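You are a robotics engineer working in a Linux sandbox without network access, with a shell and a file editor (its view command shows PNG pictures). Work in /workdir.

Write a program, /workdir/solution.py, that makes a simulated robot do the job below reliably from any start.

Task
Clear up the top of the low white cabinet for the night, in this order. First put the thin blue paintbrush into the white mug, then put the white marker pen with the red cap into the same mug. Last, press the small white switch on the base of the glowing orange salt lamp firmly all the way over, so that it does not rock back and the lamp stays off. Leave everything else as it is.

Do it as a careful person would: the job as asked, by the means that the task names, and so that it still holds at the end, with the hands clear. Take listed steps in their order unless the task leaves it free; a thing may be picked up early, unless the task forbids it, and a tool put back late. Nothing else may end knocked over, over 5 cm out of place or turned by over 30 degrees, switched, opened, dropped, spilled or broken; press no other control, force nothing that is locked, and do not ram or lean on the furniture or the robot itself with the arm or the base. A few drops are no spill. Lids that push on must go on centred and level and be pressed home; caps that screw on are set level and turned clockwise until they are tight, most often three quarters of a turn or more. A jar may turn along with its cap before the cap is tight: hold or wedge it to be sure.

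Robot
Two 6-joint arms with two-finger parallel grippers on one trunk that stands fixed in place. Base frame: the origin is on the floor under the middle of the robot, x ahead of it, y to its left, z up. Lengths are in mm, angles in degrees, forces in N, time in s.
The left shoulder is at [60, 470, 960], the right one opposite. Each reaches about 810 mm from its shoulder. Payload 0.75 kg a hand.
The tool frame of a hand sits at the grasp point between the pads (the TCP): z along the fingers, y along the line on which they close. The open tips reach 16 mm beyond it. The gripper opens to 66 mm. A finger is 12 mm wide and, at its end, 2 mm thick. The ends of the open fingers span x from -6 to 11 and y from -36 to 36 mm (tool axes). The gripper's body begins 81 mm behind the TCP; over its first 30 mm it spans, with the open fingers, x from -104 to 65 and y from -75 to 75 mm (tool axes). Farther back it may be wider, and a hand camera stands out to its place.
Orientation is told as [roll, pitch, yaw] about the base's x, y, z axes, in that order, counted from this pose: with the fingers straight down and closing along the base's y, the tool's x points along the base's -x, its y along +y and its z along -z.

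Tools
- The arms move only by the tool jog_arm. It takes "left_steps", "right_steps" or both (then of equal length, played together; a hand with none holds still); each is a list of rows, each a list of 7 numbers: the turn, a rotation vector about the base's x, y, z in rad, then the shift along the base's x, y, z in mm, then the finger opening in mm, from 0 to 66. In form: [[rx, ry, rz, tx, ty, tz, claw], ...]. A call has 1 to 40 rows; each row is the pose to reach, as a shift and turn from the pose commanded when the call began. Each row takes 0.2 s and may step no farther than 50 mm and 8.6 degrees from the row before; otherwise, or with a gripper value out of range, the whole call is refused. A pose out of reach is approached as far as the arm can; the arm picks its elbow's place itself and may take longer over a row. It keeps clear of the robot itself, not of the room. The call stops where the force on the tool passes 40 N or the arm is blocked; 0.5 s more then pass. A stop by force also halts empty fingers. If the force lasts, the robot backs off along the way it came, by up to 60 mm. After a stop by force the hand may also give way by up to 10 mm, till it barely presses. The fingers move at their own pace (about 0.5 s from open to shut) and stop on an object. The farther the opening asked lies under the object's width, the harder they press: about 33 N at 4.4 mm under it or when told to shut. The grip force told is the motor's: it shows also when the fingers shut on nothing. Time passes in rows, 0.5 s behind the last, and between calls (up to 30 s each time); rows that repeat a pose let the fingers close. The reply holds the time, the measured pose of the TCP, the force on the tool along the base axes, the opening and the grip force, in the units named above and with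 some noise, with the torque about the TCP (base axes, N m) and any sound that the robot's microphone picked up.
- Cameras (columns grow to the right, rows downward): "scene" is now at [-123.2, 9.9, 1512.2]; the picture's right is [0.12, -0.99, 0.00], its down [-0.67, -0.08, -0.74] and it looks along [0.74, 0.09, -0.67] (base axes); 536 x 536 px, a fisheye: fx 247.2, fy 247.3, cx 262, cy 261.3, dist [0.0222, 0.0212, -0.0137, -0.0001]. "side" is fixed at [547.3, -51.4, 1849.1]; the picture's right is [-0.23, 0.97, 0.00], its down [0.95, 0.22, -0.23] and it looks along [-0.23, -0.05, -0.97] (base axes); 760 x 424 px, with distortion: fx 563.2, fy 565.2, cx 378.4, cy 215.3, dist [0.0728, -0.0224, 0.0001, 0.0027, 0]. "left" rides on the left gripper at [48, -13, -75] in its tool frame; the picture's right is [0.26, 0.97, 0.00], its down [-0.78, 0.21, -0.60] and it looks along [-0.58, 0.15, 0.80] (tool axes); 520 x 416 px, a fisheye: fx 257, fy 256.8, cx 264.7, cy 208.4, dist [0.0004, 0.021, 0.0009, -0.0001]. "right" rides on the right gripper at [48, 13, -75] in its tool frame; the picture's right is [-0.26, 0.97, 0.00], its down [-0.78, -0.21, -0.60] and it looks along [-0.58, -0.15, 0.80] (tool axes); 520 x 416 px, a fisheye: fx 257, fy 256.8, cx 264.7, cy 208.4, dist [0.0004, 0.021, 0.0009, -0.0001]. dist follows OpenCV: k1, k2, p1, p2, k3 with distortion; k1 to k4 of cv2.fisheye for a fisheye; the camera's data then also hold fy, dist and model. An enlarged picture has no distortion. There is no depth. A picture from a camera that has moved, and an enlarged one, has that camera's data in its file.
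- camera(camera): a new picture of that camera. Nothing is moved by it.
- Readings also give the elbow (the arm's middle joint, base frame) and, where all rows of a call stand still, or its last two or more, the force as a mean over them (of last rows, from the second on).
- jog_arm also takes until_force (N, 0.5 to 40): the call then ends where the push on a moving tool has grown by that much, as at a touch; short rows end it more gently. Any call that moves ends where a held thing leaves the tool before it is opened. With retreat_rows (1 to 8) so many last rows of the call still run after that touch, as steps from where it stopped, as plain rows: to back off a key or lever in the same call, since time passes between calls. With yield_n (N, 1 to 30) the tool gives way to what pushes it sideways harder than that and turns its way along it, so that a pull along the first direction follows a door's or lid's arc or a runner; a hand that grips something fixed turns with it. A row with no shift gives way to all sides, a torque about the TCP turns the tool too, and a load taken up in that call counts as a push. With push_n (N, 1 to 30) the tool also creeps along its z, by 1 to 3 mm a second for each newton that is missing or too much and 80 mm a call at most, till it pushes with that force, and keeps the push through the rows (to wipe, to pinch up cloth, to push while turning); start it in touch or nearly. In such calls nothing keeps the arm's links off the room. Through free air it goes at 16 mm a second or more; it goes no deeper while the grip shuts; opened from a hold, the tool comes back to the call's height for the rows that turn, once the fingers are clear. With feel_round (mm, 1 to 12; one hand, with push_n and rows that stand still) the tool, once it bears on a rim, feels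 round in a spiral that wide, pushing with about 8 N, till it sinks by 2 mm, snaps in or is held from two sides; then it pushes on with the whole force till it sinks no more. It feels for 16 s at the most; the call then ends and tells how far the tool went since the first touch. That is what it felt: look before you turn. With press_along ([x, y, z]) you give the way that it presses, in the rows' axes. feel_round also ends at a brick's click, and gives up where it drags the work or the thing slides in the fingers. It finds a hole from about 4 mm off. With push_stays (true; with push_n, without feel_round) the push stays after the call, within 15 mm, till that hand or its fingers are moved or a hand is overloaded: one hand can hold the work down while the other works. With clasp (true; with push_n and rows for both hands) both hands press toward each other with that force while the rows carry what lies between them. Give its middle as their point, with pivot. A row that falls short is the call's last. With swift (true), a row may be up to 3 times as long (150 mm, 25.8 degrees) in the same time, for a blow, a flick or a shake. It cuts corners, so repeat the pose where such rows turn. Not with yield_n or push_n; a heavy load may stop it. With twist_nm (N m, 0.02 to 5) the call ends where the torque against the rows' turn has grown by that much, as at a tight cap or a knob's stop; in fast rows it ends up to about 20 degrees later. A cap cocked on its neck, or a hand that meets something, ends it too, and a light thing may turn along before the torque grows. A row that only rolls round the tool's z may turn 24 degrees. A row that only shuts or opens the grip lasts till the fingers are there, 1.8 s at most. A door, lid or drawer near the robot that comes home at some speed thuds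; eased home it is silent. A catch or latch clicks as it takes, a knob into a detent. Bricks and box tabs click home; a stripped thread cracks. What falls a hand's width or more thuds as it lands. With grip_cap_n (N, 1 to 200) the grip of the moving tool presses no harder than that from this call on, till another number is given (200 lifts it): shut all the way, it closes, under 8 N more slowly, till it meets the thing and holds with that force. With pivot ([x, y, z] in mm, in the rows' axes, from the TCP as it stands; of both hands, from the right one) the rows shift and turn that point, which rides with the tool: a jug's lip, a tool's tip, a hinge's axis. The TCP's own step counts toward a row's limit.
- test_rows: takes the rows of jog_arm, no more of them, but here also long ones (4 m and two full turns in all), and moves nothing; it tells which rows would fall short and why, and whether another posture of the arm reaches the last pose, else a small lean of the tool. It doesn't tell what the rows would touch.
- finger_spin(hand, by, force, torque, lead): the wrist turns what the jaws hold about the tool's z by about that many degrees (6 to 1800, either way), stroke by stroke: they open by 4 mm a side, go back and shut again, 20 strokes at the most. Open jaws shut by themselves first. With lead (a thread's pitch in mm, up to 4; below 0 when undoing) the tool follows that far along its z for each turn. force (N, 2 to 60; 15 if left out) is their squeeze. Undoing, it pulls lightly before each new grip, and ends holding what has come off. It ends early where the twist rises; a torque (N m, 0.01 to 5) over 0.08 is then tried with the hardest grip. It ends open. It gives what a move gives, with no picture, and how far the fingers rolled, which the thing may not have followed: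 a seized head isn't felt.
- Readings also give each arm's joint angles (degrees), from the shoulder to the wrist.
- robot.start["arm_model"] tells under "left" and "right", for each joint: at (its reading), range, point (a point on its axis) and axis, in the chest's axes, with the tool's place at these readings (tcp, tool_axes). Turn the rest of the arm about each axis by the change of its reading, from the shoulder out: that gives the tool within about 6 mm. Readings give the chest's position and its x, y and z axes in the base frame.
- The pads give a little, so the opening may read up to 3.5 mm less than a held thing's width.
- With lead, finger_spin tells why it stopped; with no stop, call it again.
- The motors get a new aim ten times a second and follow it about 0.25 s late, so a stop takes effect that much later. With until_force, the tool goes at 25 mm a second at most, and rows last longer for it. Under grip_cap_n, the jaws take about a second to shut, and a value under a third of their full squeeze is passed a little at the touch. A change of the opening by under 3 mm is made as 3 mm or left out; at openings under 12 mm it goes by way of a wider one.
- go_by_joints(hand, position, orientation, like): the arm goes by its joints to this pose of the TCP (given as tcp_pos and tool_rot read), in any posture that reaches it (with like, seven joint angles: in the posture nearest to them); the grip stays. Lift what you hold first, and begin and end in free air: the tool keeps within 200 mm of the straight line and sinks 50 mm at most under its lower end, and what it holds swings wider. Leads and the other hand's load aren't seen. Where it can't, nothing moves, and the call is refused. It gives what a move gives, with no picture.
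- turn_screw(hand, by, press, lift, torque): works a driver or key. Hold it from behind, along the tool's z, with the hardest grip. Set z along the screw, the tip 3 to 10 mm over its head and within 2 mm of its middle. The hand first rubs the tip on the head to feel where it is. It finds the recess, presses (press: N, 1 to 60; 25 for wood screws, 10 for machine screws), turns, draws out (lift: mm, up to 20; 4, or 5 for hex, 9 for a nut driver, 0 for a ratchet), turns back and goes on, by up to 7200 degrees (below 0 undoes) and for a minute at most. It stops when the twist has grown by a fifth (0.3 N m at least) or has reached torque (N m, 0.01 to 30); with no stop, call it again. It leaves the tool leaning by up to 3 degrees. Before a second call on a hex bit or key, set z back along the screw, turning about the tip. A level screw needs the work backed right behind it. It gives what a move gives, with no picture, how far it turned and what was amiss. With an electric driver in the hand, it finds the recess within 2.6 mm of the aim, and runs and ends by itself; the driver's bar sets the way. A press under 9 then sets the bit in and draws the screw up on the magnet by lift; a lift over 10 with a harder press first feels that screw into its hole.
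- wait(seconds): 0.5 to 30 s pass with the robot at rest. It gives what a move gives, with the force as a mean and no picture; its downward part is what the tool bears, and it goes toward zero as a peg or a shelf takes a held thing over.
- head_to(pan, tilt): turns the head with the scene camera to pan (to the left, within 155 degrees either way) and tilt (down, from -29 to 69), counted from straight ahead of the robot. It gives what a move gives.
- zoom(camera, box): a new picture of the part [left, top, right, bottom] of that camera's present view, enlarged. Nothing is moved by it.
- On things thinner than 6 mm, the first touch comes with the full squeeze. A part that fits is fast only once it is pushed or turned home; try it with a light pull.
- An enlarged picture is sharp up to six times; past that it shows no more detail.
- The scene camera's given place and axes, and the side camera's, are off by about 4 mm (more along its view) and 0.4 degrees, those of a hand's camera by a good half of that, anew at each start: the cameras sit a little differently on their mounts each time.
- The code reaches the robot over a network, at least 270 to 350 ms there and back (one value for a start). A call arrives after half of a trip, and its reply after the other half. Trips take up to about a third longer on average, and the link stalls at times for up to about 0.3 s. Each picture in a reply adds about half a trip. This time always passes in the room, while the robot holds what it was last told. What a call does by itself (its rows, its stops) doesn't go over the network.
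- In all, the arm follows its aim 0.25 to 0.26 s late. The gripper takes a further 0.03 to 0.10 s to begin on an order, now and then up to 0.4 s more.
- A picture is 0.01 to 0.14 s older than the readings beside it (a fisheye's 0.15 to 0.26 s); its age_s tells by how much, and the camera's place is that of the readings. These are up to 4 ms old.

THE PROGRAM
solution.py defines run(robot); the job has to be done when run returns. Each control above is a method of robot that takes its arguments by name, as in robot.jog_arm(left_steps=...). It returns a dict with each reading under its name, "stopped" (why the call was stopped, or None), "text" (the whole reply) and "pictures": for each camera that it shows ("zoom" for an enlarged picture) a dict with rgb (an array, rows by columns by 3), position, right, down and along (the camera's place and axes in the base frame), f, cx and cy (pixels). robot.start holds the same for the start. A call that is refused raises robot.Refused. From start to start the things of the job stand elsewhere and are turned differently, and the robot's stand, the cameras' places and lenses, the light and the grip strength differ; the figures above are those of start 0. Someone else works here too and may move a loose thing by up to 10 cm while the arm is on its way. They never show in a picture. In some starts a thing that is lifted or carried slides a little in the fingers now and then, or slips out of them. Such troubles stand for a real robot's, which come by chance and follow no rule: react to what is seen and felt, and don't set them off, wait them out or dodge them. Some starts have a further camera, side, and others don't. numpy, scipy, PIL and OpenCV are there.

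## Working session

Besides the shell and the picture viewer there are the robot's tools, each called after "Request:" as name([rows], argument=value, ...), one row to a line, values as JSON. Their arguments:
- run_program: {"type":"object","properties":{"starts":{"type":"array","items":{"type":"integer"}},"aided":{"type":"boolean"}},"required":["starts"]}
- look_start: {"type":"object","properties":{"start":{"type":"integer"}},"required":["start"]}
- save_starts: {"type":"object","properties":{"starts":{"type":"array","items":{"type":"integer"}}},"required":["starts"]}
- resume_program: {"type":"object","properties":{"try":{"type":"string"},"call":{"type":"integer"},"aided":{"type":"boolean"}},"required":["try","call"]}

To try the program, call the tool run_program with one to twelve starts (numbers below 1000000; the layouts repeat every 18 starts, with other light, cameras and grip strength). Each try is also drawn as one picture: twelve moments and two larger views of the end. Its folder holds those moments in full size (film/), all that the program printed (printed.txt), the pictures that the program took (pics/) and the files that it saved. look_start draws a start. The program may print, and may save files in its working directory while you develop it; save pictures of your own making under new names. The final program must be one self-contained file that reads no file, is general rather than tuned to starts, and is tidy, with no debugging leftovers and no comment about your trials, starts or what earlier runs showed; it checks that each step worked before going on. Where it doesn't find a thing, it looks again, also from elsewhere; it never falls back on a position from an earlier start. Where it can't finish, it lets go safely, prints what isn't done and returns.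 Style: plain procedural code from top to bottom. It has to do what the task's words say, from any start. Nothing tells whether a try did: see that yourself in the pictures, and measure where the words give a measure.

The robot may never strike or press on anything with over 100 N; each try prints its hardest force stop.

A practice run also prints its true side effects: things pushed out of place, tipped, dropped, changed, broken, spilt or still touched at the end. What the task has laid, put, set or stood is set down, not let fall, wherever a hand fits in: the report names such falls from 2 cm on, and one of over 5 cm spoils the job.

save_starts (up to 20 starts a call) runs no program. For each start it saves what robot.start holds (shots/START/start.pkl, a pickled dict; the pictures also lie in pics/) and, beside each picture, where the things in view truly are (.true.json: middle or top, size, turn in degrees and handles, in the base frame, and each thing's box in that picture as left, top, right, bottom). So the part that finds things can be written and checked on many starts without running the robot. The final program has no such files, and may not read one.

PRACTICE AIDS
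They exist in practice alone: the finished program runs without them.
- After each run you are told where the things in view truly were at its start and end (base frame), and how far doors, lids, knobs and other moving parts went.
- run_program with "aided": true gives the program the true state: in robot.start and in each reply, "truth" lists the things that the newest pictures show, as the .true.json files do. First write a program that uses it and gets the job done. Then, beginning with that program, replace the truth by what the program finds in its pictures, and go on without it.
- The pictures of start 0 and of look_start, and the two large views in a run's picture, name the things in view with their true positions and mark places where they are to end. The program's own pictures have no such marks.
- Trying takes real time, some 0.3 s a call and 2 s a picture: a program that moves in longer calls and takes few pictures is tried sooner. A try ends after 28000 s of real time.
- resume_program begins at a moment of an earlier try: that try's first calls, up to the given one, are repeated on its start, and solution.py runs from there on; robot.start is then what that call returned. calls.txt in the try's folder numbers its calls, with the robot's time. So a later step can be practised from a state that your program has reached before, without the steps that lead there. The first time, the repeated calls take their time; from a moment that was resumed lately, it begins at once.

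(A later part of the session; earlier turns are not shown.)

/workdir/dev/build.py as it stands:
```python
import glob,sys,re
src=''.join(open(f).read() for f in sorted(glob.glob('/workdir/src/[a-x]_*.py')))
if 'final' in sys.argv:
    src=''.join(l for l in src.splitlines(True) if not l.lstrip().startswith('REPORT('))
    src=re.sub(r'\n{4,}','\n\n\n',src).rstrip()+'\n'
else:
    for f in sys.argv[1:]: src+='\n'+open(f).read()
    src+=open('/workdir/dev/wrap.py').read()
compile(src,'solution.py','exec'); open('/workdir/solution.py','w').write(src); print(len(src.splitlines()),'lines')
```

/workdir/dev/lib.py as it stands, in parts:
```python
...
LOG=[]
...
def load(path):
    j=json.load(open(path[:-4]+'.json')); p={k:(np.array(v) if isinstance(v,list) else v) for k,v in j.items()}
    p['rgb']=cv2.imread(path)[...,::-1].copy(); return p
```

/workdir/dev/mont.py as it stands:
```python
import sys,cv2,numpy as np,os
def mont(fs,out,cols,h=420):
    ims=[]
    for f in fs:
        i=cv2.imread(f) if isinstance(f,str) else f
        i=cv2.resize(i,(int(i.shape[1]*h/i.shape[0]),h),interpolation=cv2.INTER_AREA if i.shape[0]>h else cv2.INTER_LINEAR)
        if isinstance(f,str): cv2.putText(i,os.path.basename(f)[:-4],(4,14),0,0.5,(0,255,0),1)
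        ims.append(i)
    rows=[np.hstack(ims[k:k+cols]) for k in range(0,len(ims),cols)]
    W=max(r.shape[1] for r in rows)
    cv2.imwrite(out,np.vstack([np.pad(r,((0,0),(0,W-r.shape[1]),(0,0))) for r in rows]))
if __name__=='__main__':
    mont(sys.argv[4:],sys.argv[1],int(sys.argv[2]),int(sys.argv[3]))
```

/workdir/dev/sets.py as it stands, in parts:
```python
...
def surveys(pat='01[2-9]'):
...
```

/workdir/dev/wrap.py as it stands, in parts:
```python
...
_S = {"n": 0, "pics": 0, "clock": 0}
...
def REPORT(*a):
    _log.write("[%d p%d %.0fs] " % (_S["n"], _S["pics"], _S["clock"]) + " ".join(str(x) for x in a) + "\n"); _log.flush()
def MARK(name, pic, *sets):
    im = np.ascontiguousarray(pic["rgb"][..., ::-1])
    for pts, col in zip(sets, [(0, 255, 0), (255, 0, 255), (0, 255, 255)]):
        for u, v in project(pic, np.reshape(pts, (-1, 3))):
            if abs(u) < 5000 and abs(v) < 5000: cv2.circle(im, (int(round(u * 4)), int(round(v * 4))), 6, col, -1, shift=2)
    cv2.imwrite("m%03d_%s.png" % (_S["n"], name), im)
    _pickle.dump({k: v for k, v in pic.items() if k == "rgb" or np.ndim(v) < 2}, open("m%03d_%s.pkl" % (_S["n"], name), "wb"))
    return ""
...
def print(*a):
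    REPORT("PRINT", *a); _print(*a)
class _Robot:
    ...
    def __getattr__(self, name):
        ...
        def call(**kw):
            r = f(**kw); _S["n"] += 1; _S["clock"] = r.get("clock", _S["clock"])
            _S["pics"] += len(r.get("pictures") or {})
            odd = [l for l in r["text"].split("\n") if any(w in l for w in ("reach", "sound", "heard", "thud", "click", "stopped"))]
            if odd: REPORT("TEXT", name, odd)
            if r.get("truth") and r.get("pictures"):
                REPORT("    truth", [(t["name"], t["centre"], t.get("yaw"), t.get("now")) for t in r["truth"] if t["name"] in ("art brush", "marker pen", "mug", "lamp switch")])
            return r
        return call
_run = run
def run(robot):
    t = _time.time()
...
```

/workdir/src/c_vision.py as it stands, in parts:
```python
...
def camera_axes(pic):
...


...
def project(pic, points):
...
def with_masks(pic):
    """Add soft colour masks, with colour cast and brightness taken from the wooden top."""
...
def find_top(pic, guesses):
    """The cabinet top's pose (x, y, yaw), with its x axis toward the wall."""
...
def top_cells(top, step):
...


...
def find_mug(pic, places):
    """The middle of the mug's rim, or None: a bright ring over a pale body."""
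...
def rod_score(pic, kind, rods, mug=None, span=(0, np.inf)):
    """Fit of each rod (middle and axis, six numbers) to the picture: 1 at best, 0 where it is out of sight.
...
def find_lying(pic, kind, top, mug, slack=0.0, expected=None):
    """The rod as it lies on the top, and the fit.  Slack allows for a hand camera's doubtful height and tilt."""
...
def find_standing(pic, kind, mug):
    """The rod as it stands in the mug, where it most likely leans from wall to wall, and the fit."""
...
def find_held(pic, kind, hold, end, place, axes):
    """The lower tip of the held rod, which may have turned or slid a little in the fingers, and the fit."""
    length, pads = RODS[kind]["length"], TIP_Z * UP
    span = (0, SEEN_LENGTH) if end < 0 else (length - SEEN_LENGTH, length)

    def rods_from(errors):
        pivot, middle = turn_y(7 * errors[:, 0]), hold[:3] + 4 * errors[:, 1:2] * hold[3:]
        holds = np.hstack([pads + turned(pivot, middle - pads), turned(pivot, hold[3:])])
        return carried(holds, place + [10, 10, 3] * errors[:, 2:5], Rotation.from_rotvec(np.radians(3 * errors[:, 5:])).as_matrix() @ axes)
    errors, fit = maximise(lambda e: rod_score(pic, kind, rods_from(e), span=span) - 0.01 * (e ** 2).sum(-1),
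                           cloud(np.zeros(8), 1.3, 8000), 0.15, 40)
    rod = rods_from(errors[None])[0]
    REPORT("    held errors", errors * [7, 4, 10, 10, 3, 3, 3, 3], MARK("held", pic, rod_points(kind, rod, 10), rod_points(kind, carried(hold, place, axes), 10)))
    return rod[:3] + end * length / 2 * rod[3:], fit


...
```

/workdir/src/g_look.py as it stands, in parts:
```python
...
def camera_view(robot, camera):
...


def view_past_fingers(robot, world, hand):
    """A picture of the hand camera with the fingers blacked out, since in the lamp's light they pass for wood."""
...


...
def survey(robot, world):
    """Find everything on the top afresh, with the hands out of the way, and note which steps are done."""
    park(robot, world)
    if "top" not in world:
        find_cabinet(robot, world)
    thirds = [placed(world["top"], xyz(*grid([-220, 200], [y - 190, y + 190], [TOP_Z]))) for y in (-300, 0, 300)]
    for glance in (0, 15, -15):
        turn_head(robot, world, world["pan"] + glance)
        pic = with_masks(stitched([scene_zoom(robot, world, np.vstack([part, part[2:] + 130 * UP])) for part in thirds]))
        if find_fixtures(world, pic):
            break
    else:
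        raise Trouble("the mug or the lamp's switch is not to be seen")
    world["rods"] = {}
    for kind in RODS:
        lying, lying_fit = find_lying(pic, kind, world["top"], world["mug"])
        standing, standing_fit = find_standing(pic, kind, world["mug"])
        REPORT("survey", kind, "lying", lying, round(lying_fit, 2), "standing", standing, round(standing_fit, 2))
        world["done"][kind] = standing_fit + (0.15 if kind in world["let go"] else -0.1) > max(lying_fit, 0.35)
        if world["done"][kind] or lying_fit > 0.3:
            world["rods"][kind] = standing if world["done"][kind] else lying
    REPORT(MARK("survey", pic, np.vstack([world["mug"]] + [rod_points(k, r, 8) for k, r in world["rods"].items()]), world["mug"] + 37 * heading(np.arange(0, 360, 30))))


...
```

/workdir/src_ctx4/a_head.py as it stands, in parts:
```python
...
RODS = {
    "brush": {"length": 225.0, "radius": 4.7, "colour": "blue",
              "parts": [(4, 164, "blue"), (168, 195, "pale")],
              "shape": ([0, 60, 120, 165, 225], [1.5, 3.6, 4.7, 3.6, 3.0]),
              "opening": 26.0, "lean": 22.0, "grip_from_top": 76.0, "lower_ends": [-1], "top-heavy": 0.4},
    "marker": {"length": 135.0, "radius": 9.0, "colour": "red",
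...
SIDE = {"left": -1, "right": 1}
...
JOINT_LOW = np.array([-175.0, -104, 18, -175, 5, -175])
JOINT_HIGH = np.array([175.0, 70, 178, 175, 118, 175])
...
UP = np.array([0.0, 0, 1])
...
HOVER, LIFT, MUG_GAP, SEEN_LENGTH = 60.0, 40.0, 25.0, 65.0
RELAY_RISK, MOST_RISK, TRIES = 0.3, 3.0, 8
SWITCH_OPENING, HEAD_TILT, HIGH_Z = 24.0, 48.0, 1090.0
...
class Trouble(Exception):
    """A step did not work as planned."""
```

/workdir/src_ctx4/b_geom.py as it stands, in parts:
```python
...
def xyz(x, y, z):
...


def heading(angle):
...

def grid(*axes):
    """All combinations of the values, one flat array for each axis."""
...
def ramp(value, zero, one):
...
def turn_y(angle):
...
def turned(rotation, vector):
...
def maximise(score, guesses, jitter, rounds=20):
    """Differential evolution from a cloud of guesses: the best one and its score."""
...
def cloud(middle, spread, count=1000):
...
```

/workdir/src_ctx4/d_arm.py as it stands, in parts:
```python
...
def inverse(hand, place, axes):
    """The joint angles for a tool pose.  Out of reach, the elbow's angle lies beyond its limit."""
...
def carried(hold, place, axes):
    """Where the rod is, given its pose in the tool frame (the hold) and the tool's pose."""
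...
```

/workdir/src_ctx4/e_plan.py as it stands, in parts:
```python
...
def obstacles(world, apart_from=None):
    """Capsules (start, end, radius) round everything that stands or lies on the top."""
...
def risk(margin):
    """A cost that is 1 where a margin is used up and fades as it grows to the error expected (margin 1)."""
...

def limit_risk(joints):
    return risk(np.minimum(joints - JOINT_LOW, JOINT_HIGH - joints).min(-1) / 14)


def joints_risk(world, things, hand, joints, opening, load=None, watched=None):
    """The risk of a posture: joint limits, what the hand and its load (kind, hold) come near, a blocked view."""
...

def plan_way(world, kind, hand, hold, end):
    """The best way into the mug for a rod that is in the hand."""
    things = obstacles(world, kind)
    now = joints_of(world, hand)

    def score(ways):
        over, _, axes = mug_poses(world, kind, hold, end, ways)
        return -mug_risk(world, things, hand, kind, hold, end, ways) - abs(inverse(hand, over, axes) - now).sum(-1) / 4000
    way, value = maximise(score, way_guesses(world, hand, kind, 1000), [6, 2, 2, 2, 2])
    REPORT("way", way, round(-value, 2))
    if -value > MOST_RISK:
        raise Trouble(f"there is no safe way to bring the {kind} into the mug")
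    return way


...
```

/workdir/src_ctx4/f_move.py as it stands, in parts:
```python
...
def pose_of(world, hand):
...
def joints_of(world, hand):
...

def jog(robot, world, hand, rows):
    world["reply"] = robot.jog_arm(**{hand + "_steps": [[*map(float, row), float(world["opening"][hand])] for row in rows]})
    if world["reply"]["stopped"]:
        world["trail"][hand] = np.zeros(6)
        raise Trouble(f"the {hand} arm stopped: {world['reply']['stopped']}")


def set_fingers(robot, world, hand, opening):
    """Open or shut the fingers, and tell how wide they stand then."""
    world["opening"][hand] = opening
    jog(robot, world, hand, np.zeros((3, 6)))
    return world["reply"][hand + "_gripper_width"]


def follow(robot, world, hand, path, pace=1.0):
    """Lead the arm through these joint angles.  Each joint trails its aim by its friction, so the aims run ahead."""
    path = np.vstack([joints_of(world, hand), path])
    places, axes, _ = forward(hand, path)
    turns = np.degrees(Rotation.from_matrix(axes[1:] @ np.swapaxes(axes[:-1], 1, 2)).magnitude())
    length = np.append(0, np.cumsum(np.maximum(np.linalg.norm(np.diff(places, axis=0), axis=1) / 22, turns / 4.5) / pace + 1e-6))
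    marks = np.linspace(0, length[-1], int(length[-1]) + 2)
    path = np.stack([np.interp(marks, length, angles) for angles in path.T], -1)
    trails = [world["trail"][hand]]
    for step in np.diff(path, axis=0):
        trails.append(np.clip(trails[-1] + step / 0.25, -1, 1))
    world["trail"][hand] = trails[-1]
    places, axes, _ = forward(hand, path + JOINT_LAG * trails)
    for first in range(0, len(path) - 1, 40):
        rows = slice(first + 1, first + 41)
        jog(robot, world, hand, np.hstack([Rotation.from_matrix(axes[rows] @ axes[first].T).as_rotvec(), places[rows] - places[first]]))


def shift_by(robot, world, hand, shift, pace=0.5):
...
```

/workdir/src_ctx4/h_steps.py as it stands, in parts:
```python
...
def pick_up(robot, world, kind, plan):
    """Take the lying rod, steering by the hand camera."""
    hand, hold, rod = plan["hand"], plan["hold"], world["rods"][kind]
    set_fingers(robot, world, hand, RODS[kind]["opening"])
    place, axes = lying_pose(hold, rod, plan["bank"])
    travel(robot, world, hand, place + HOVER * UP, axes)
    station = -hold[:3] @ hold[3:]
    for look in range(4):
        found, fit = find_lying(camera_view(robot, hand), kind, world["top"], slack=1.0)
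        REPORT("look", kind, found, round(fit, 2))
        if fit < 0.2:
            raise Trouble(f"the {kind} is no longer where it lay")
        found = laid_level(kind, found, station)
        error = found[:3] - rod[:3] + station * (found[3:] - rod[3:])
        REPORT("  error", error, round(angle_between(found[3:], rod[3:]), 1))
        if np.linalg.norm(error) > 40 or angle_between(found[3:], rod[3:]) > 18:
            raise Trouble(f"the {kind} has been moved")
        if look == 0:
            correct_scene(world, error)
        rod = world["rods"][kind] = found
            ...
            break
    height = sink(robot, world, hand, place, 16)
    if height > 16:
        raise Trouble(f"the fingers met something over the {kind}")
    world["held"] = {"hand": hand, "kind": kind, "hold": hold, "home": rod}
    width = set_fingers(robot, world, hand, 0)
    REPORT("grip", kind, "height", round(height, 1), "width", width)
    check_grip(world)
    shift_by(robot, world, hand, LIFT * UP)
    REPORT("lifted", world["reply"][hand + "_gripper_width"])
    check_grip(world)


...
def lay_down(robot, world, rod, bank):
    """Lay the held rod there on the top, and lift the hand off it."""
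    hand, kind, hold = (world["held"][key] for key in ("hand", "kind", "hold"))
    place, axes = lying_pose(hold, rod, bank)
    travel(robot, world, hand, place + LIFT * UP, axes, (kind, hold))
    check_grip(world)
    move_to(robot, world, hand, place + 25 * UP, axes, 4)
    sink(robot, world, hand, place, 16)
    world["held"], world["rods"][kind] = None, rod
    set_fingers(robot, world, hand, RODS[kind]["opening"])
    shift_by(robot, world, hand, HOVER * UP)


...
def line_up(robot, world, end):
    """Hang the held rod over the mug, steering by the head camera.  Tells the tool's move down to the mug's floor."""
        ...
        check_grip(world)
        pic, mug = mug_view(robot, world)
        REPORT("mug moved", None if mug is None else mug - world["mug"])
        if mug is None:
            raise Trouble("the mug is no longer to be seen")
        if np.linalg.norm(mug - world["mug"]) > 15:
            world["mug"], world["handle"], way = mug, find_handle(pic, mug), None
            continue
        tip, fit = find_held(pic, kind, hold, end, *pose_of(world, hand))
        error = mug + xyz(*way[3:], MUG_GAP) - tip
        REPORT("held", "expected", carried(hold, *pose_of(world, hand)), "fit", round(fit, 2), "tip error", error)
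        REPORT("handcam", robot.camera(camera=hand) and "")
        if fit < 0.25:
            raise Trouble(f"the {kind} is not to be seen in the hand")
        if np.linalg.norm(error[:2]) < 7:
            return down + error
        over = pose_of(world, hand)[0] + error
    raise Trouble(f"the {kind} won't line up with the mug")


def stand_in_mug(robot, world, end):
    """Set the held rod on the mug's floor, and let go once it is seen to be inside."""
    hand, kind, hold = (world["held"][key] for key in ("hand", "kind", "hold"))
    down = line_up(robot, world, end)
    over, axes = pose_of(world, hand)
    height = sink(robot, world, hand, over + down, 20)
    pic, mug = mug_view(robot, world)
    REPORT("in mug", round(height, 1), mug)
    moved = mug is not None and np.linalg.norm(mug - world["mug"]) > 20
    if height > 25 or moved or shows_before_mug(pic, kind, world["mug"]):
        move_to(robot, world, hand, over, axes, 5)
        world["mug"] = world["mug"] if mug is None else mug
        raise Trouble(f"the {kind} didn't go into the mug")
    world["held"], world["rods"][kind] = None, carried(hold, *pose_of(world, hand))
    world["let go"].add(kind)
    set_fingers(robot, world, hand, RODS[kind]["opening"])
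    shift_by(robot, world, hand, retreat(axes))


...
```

View /workdir/v/a.png

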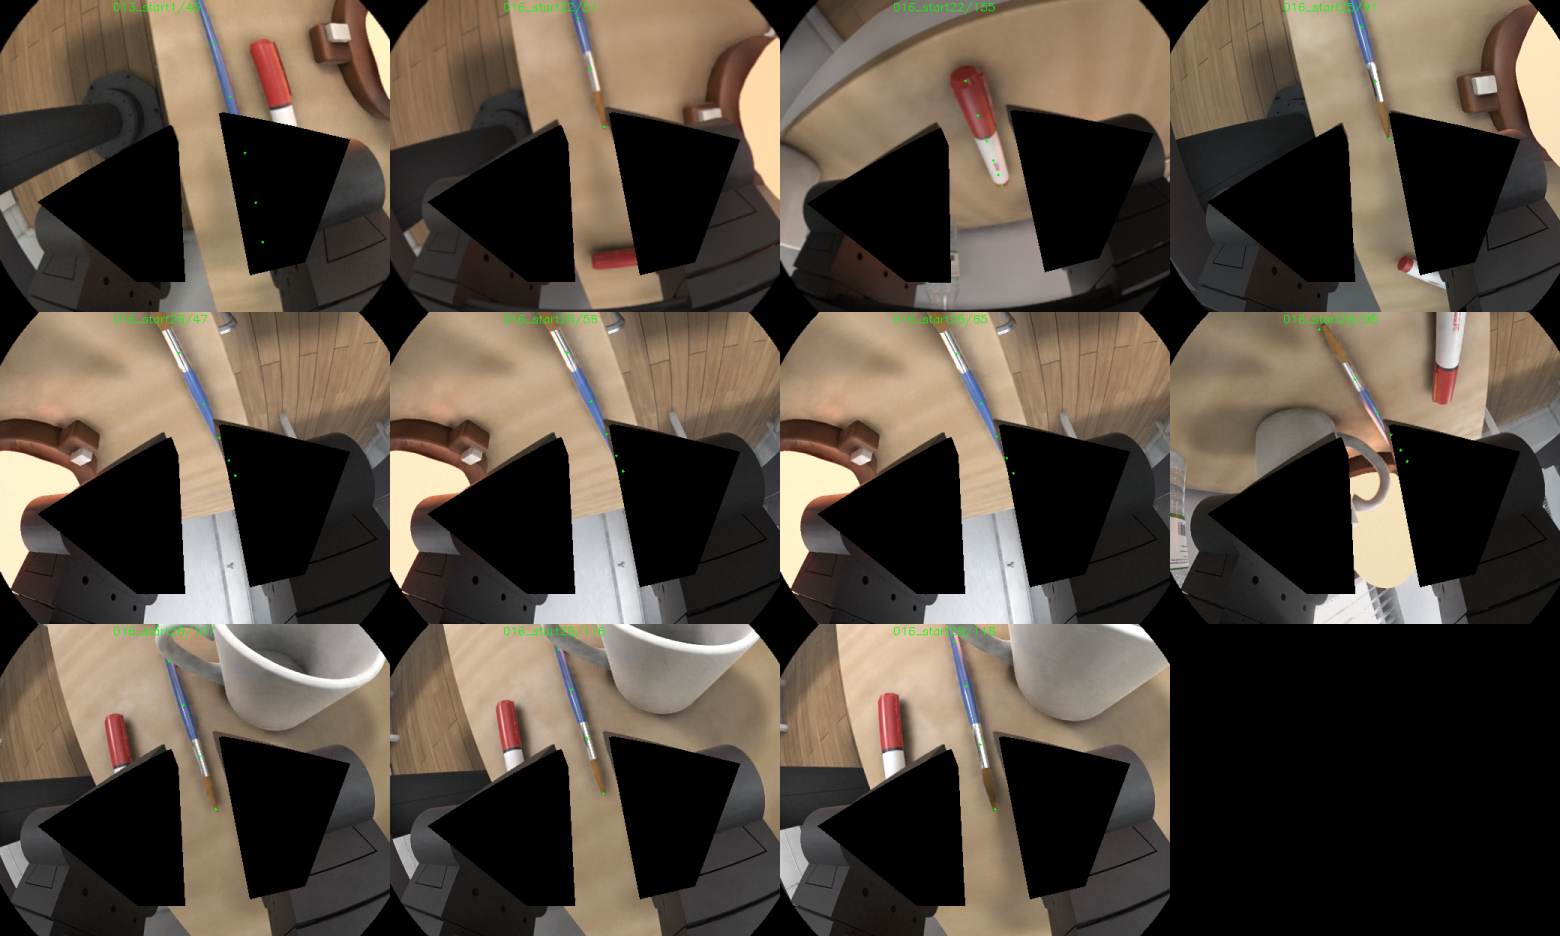

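```bash
cd /workdir && cat > dev/t11.py <<'EOF'
exec(open('/workdir/dev/lib.py').read()); exec(open('/workdir/dev/sets.py').read())
pat=sys.argv[1] if len(sys.argv)>1 else '01[2-9]'
rows={('brush',0):[],('brush',1):[],('marker',0):[],('marker',1):[]}
for name,f,T in surveys(pat):
    if len(T)<4: continue
    p=with_masks(pickle.load(open(f,'rb')))
    rot=int(name.split('start')[1].split('/')[0])%18==9
    top=find_top(p,cloud(np.array([*(T['lamp switch'][0][:2]+([60,30] if rot else [66,-20])),45*rot]),[20,20,2],1000))
    mug=find_mug(p,top_cells(top,3))
    if mug is None: print(name,'NO MUG'); continue
    for kind,n in (('brush','art brush'),('marker','marker pen')):
        l,lf=find_lying(p,kind,top,mug); s,sf=find_standing(p,kind,mug); inside=int(T[n][0][2]>790)
        rows[kind,inside].append((round(float(sf-lf),2),round(float(lf),2),round(float(sf),2),name,None if inside else int(np.linalg.norm(l[:2]-T[n][0][:2]))))
for k,r in rows.items():
    r.sort(reverse=not k[1]); print(k,len(r)); [print('   ',x) for x in r[:5]]
    print('    lowest true fit',sorted((x[1+k[1]],x[3]) for x in r)[:4], 'highest false',sorted((x[2-k[1]],x[3]) for x in r)[-2:], 'err',max(x[4] or 0 for x in r))
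EOF
time python3 dev/t11.py
```

```text
('brush', 0) 38
    (-0.4, 0.51, 0.11, '014_start27/9', 10)
    (-0.42, 0.52, 0.11, '013_start9/9', 4)
    (-0.69, 0.84, 0.15, '016_start25/97', 3)
    (-0.69, 0.82, 0.14, '013_start3/47', 0)
    (-0.71, 0.86, 0.16, '016_start25/88', 3)
    lowest true fit [(0.51, '014_start27/9'), (0.52, '013_start9/9'), (0.82, '013_start3/47'), (0.84, '016_start25/97')] highest false [(0.16, '016_start25/47'), (0.16, '016_start25/88')] err 17
('brush', 1) 36
    (-0.11, 0.58, 0.47, '016_start22/235', None)
    (-0.1, 0.58, 0.47, '016_start22/244', None)
    (-0.1, 0.58, 0.48, '016_start22/208', None)
    (-0.1, 0.58, 0.48, '016_start22/217', None)
    (-0.1, 0.58, 0.48, '016_start22/226', None)
    lowest true fit [(0.47, '016_start22/235'), (0.47, '016_start22/244'), (0.48, '016_start22/208'), (0.48, '016_start22/217')] highest false [(0.58, '016_start22/235'), (0.58, '016_start22/244')] err 0
('marker', 0) 49
    (-0.38, 0.67, 0.29, '016_start22/9', 13)
    (-0.38, 0.67, 0.29, '016_start22/48', 4)
    (-0.39, 0.68, 0.29, '016_start22/57', 4)
    (-0.39, 0.68, 0.29, '016_start22/149', 7)
    (-0.4, 0.69, 0.29, '016_start22/91', 13)
    lowest true fit [(0.67, '016_start22/48'), (0.67, '016_start22/9'), (0.68, '016_start22/149'), (0.68, '016_start22/57')] highest false [(0.29, '016_start28/47'), (0.29, '016_start28/9')] err 21
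('marker', 1) 25
    (0.19, 0.23, 0.42, '016_start20/189', None)
    (0.21, 0.23, 0.44, '016_start20/219', None)
    (0.21, 0.3, 0.52, '016_start25/242', None)
    (0.21, 0.31, 0.52, '016_start25/208', None)
    (0.26, 0.15, 0.41, '013_start2/219', None)
    lowest true fit [(0.41, '013_start2/219'), (0.42, '016_start20/189'), (0.43, '013_start1/159'), (0.44, '013_start1/191')] highest false [(0.3, '016_start25/242'), (0.31, '016_start25/208')] err 0
real	1m34.861s
user	1m33.384s
sys	0m0.532s
```

```bash
cd /workdir && grep -h "survey marker" runs/01[2-6]*/log.txt | awk '{print $(NF-1), $NF}' | sort | uniq -c | awk '$3>0.33' | tr '\n' ';'; grep -c "'end': 1" runs/01[2-6]*/log.txt | grep -v ":0"
```

```text
      2 -0.92] 0.52;      3 -0.95] 0.43;      1 -0.95] 0.44;      1 -0.96] 0.42;      4 -0.96] 0.43;      2 -0.97] 0.42;      3 -0.97] 0.43;      1 -0.98] 0.43;      2 -0.98] 0.44;      2 0.85] 0.56;      1 0.88] 0.48;      1 0.89] 0.46;      1 0.89] 0.47;      1 0.89] 0.48;      1 0.92] 0.55;      1 0.92] 0.56;      3 0.96] 0.55;      1 0.97] 0.56;      1 0.98] 0.46;runs/012_start1/log.txt:1
runs/013_start1/log.txt:1
runs/013_start2/log.txt:1
runs/013_start9/log.txt:2
runs/016_start20/log.txt:2
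runs/016_start25/log.txt:1
```

```bash
cd /workdir && cat > dev/ed.py <<'EOF'
def sub(f,a,b):
    f='/workdir/src/'+f; s=open(f).read(); assert s.count(a)==1,(f,s.count(a),a); open(f,'w').write(s.replace(a,b))
EOF
python3 - <<'EOF'
exec(open('/workdir/dev/ed.py').read())
sub('g_look.py','''standing_fit + (0.15 if kind in world["let go"] else -0.1) > max(lying_fit, 0.35)''','''standing_fit > max(0.3, lying_fit - (0.25 if kind in world["let go"] else -0.1))''')
sub('c_vision.py','''    """The lower tip of the held rod, which may have turned or slid a little in the fingers, and the fit."""''','''    """The lower tip of the held rod, which may have turned or slid in the fingers, its new hold, and the fit."""''')
sub('c_vision.py','''    def rods_from(errors):
        pivot, middle = turn_y(7 * errors[:, 0]), hold[:3] + 4 * errors[:, 1:2] * hold[3:]
        holds = np.hstack([pads + turned(pivot, middle - pads), turned(pivot, hold[3:])])
        return carried(holds, place + [10, 10, 3] * errors[:, 2:5], Rotation.from_rotvec(np.radians(3 * errors[:, 5:])).as_matrix() @ axes)
    errors, fit = maximise(lambda e: rod_score(pic, kind, rods_from(e), span=span) - 0.01 * (e ** 2).sum(-1),
                           cloud(np.zeros(8), 1.3, 8000), 0.15, 40)
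    rod = rods_from(errors[None])[0]
''','''    def holds_from(errors):
        pivot, middle = turn_y(7 * errors[:, 0]), hold[:3] + 4 * errors[:, 1:2] * hold[3:]
        return np.hstack([pads + turned(pivot, middle - pads), turned(pivot, hold[3:])])

    def rods_from(errors):
        tilt = Rotation.from_rotvec(np.radians(3 * errors[:, 5:])).as_matrix()
        return carried(holds_from(errors), place + [10, 10, 3] * errors[:, 2:5], tilt @ axes)

    def score(errors):
        doubt = 2 * np.log1p(errors[:, :2] ** 2 / 2).sum(-1) + (errors[:, 2:] ** 2).sum(-1)
        return rod_score(pic, kind, rods_from(errors), span=span) - 0.01 * doubt
    errors, fit = max((maximise(score, cloud(np.zeros(8), [pivot, slide] + 6 * [1.3], 8000), 0.15, 40)
                       for pivot, slide in ((1.3, 1.3), (4, 1.3), (2, 4))), key=lambda pair: pair[1])
    rod = rods_from(errors[None])[0]
''')
sub('c_vision.py','''    return rod[:3] + end * length / 2 * rod[3:], fit
''','''    return rod[:3] + end * length / 2 * rod[3:], holds_from(errors[None])[0], fit
''')
# planning
sub('e_plan.py','''def limit_risk(joints):
    return risk(np.minimum(joints - JOINT_LOW, JOINT_HIGH - joints).min(-1) / 14)
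''','''def limit_risk(joints):
    """The risk from the joints' limits, and from a stretched arm, whose friction reads as a large force."""
    return risk(np.minimum(joints - JOINT_LOW, JOINT_HIGH - joints).min(-1) / 14) + 0.15 * ramp(joints[..., 2], 60, 20) ** 2
''')
sub('e_plan.py','''def plan_way(''','''def plan_lift(world, hand, load):
    """The shift that takes the hand and its load up from the top, well clear of the things."""
    place, axes = pose_of(world, hand)
    bearing, aside, height = grid(np.arange(0, 360, 30), [0, 15, 30, 60], [LIFT, 3 * LIFT])
    shifts = xyz(0, 0, height) + aside[:, None] * heading(bearing)
    joints = inverse(hand, place + np.linspace(0.1, 1, 8)[:, None, None] * shifts, axes)
    risks = joints_risk(world, obstacles(world, load[0]), hand, joints, 2 * RODS[load[0]]["radius"], load)
    return shifts[np.argmin(risks.max(0) + risks[-1] + (aside + height) / 1000)]


def plan_way(''')
# moving
sub('f_move.py','''def jog(robot, world, hand, rows):
    world["reply"] = robot.jog_arm(**{hand + "_steps": [[*map(float, row), float(world["opening"][hand])] for row in rows]})
    if world["reply"]["stopped"]:
        world["trail"][hand] = np.zeros(6)
        raise Trouble(f"the {hand} arm stopped: {world['reply']['stopped']}")
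''','''def jog(robot, world, hand, rows):
    """Play the rows, and tell whether they ran through.  The joints' friction alone can set off a stop by force."""
    world["reply"] = robot.jog_arm(**{hand + "_steps": [[*map(float, row), float(world["opening"][hand])] for row in rows]})
    stopped = world["reply"]["stopped"]
    if stopped:
        world["trail"][hand] = np.zeros(6)
        if "force" not in stopped:
            raise Trouble(f"the {hand} arm {stopped}")
    return not stopped
''')
sub('f_move.py','''    jog(robot, world, hand, np.zeros((3, 6)))
    return''','''    if not any(jog(robot, world, hand, np.zeros((3, 6))) for _ in range(3)):
        raise Trouble(f"the {hand} fingers are held up")
    return''')
sub('f_move.py','''def follow(robot, world, hand, path, pace=1.0):''','''def follow(robot, world, hand, path, pace=1.0, stops_left=3):''')
sub('f_move.py','''        jog(robot, world, hand, np.hstack([Rotation.from_matrix(axes[rows] @ axes[first].T).as_rotvec(), places[rows] - places[first]]))
''','''        turns = Rotation.from_matrix(axes[rows] @ axes[first].T).as_rotvec()
        if jog(robot, world, hand, np.hstack([turns, places[rows] - places[first]])):
            continue
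        if not stops_left:
            raise Trouble(f"the {hand} arm keeps meeting something")
        reached = np.argmin(abs(path - joints_of(world, hand)).sum(1))
        return follow(robot, world, hand, path[reached:], pace / 2, stops_left - 1)
''')
# steps
sub('h_steps.py','''find_lying(camera_view(robot, hand), kind, world["top"], slack=1.0)''','''find_lying(view_past_fingers(robot, world, hand), kind, world["top"], world["mug"], 1.0, rod)''')
sub('h_steps.py','''        if fit < 0.2:
''','''        if fit < 0.15:
''')
sub('h_steps.py','''    shift_by(robot, world, hand, LIFT * UP)
    REPORT("lifted", world["reply"][hand + "_gripper_width"])
''','''    lift = plan_lift(world, hand, (kind, hold))
    shift_by(robot, world, hand, lift)
    REPORT("lifted", world["reply"][hand + "_gripper_width"], lift)
''')
sub('h_steps.py','''        tip, fit = find_held(''','''        tip, new_hold, fit = find_held(''')
sub('h_steps.py','''        if np.linalg.norm(error[:2]) < 7:
            return down + error
        over = pose_of(world, hand)[0] + error
''','''        if np.linalg.norm(error[:2]) < 7:
            return down + error
        if np.linalg.norm(error) > 45:
            world["held"]["hold"] = hold = new_hold
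            way = None
        over = pose_of(world, hand)[0] + error
''')
sub('h_steps.py','''    hand, kind, hold = (world["held"][key] for key in ("hand", "kind", "hold"))
    down = line_up(robot, world, end)
''','''    down = line_up(robot, world, end)
    hand, kind, hold = (world["held"][key] for key in ("hand", "kind", "hold"))
''')
sub('a_head.py','0.3, 3.0, 8','0.3, 3.0, 12')
s=open('/workdir/dev/wrap.py').read()
s=s.replace('''            odd = [l for l in r["text"].split("\\n") if any(w in l for w in ("reach", "sound", "heard", "thud", "click", "stopped"))]''',
'''            odd = [l for l in r["text"].split("\\n") if any(w in l for w in ("reach", "sound", "heard", "thud", "click", "stopped in"))]
            if r.get("stopped"): odd.append([(r[h + "_joint angles"], r[h + "_tcp_pos"]) for h in SIDE if h + "_steps" in kw])''')
s=s.replace('''_run = run
''','''_find_held = find_held
def find_held(pic, *a):
    _pickle.dump(a, open("m%03d_held.args" % _S["n"], "wb"))
    return _find_held(pic, *a)
_shows = shows_before_mug
def shows_before_mug(pic, kind, mug):
    MARK("inmug_" + kind, pic, mug + 37 * heading(np.arange(0, 360, 30)))
    _pickle.dump((kind, mug), open("m%03d_inmug_%s.args" % (_S["n"], kind), "wb"))
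    return _shows(pic, kind, mug)
_run = run
''')
open('/workdir/dev/wrap.py','w').write(s)
EOF
cat > dev/t12.py <<'EOF'
exec(open('/workdir/dev/lib.py').read()); import re
def tool_from(p,hand):
    s=SIDE[hand]; A=np.column_stack([[-0.26*s,0.97,0],[-0.78,-0.21*s,-0.6],[-0.58,-0.15*s,0.8]]); U,_,V=np.linalg.svd(A); A=U@V
    axes=camera_axes(p)@A.T; return p['position']-axes@[48,13*s,-75],axes
place,axes=tool_from(load('runs/016_start26/pics/106_right.png'),'right')
rod=np.array([657.5,-157.13,966.26,0.32,0.01,0.95]); hold=np.append(axes.T@(rod[:3]-place),axes.T@rod[3:])
p=with_masks(pickle.load(open('runs/016_start26/m086_held.pkl','rb')))
for k in range(3):
    t=time.time(); tip,h,fit=find_held(p,'brush',hold,-1,place,axes); print(tip,round(fit,2),LOG[-1][1],time.time()-t, project(p,tip))
EOF
python3 dev/t12.py
```

```text
[ 686.6 -142.2  852. ] 0.85 [26.3 -0.2 -3.7 -0.6 -1.1  2.2 -0.6 -0.3] 0.12784576416015625 [197.9 230.3]
[ 687.5 -142.4  851.4] 0.85 [27.1 -1.  -2.8 -0.6 -0.7  1.9  0.2 -0. ] 0.12581539154052734 [198.  230.3]
[ 686.2 -142.2  852.4] 0.85 [27.4 -0.6 -3.6 -0.8 -0.2  1.8  0.5  1.3] 0.12392687797546387 [197.9 230.3]
```

```bash
cd /workdir && python3 dev/build.py
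```

```text
1279 lines
```

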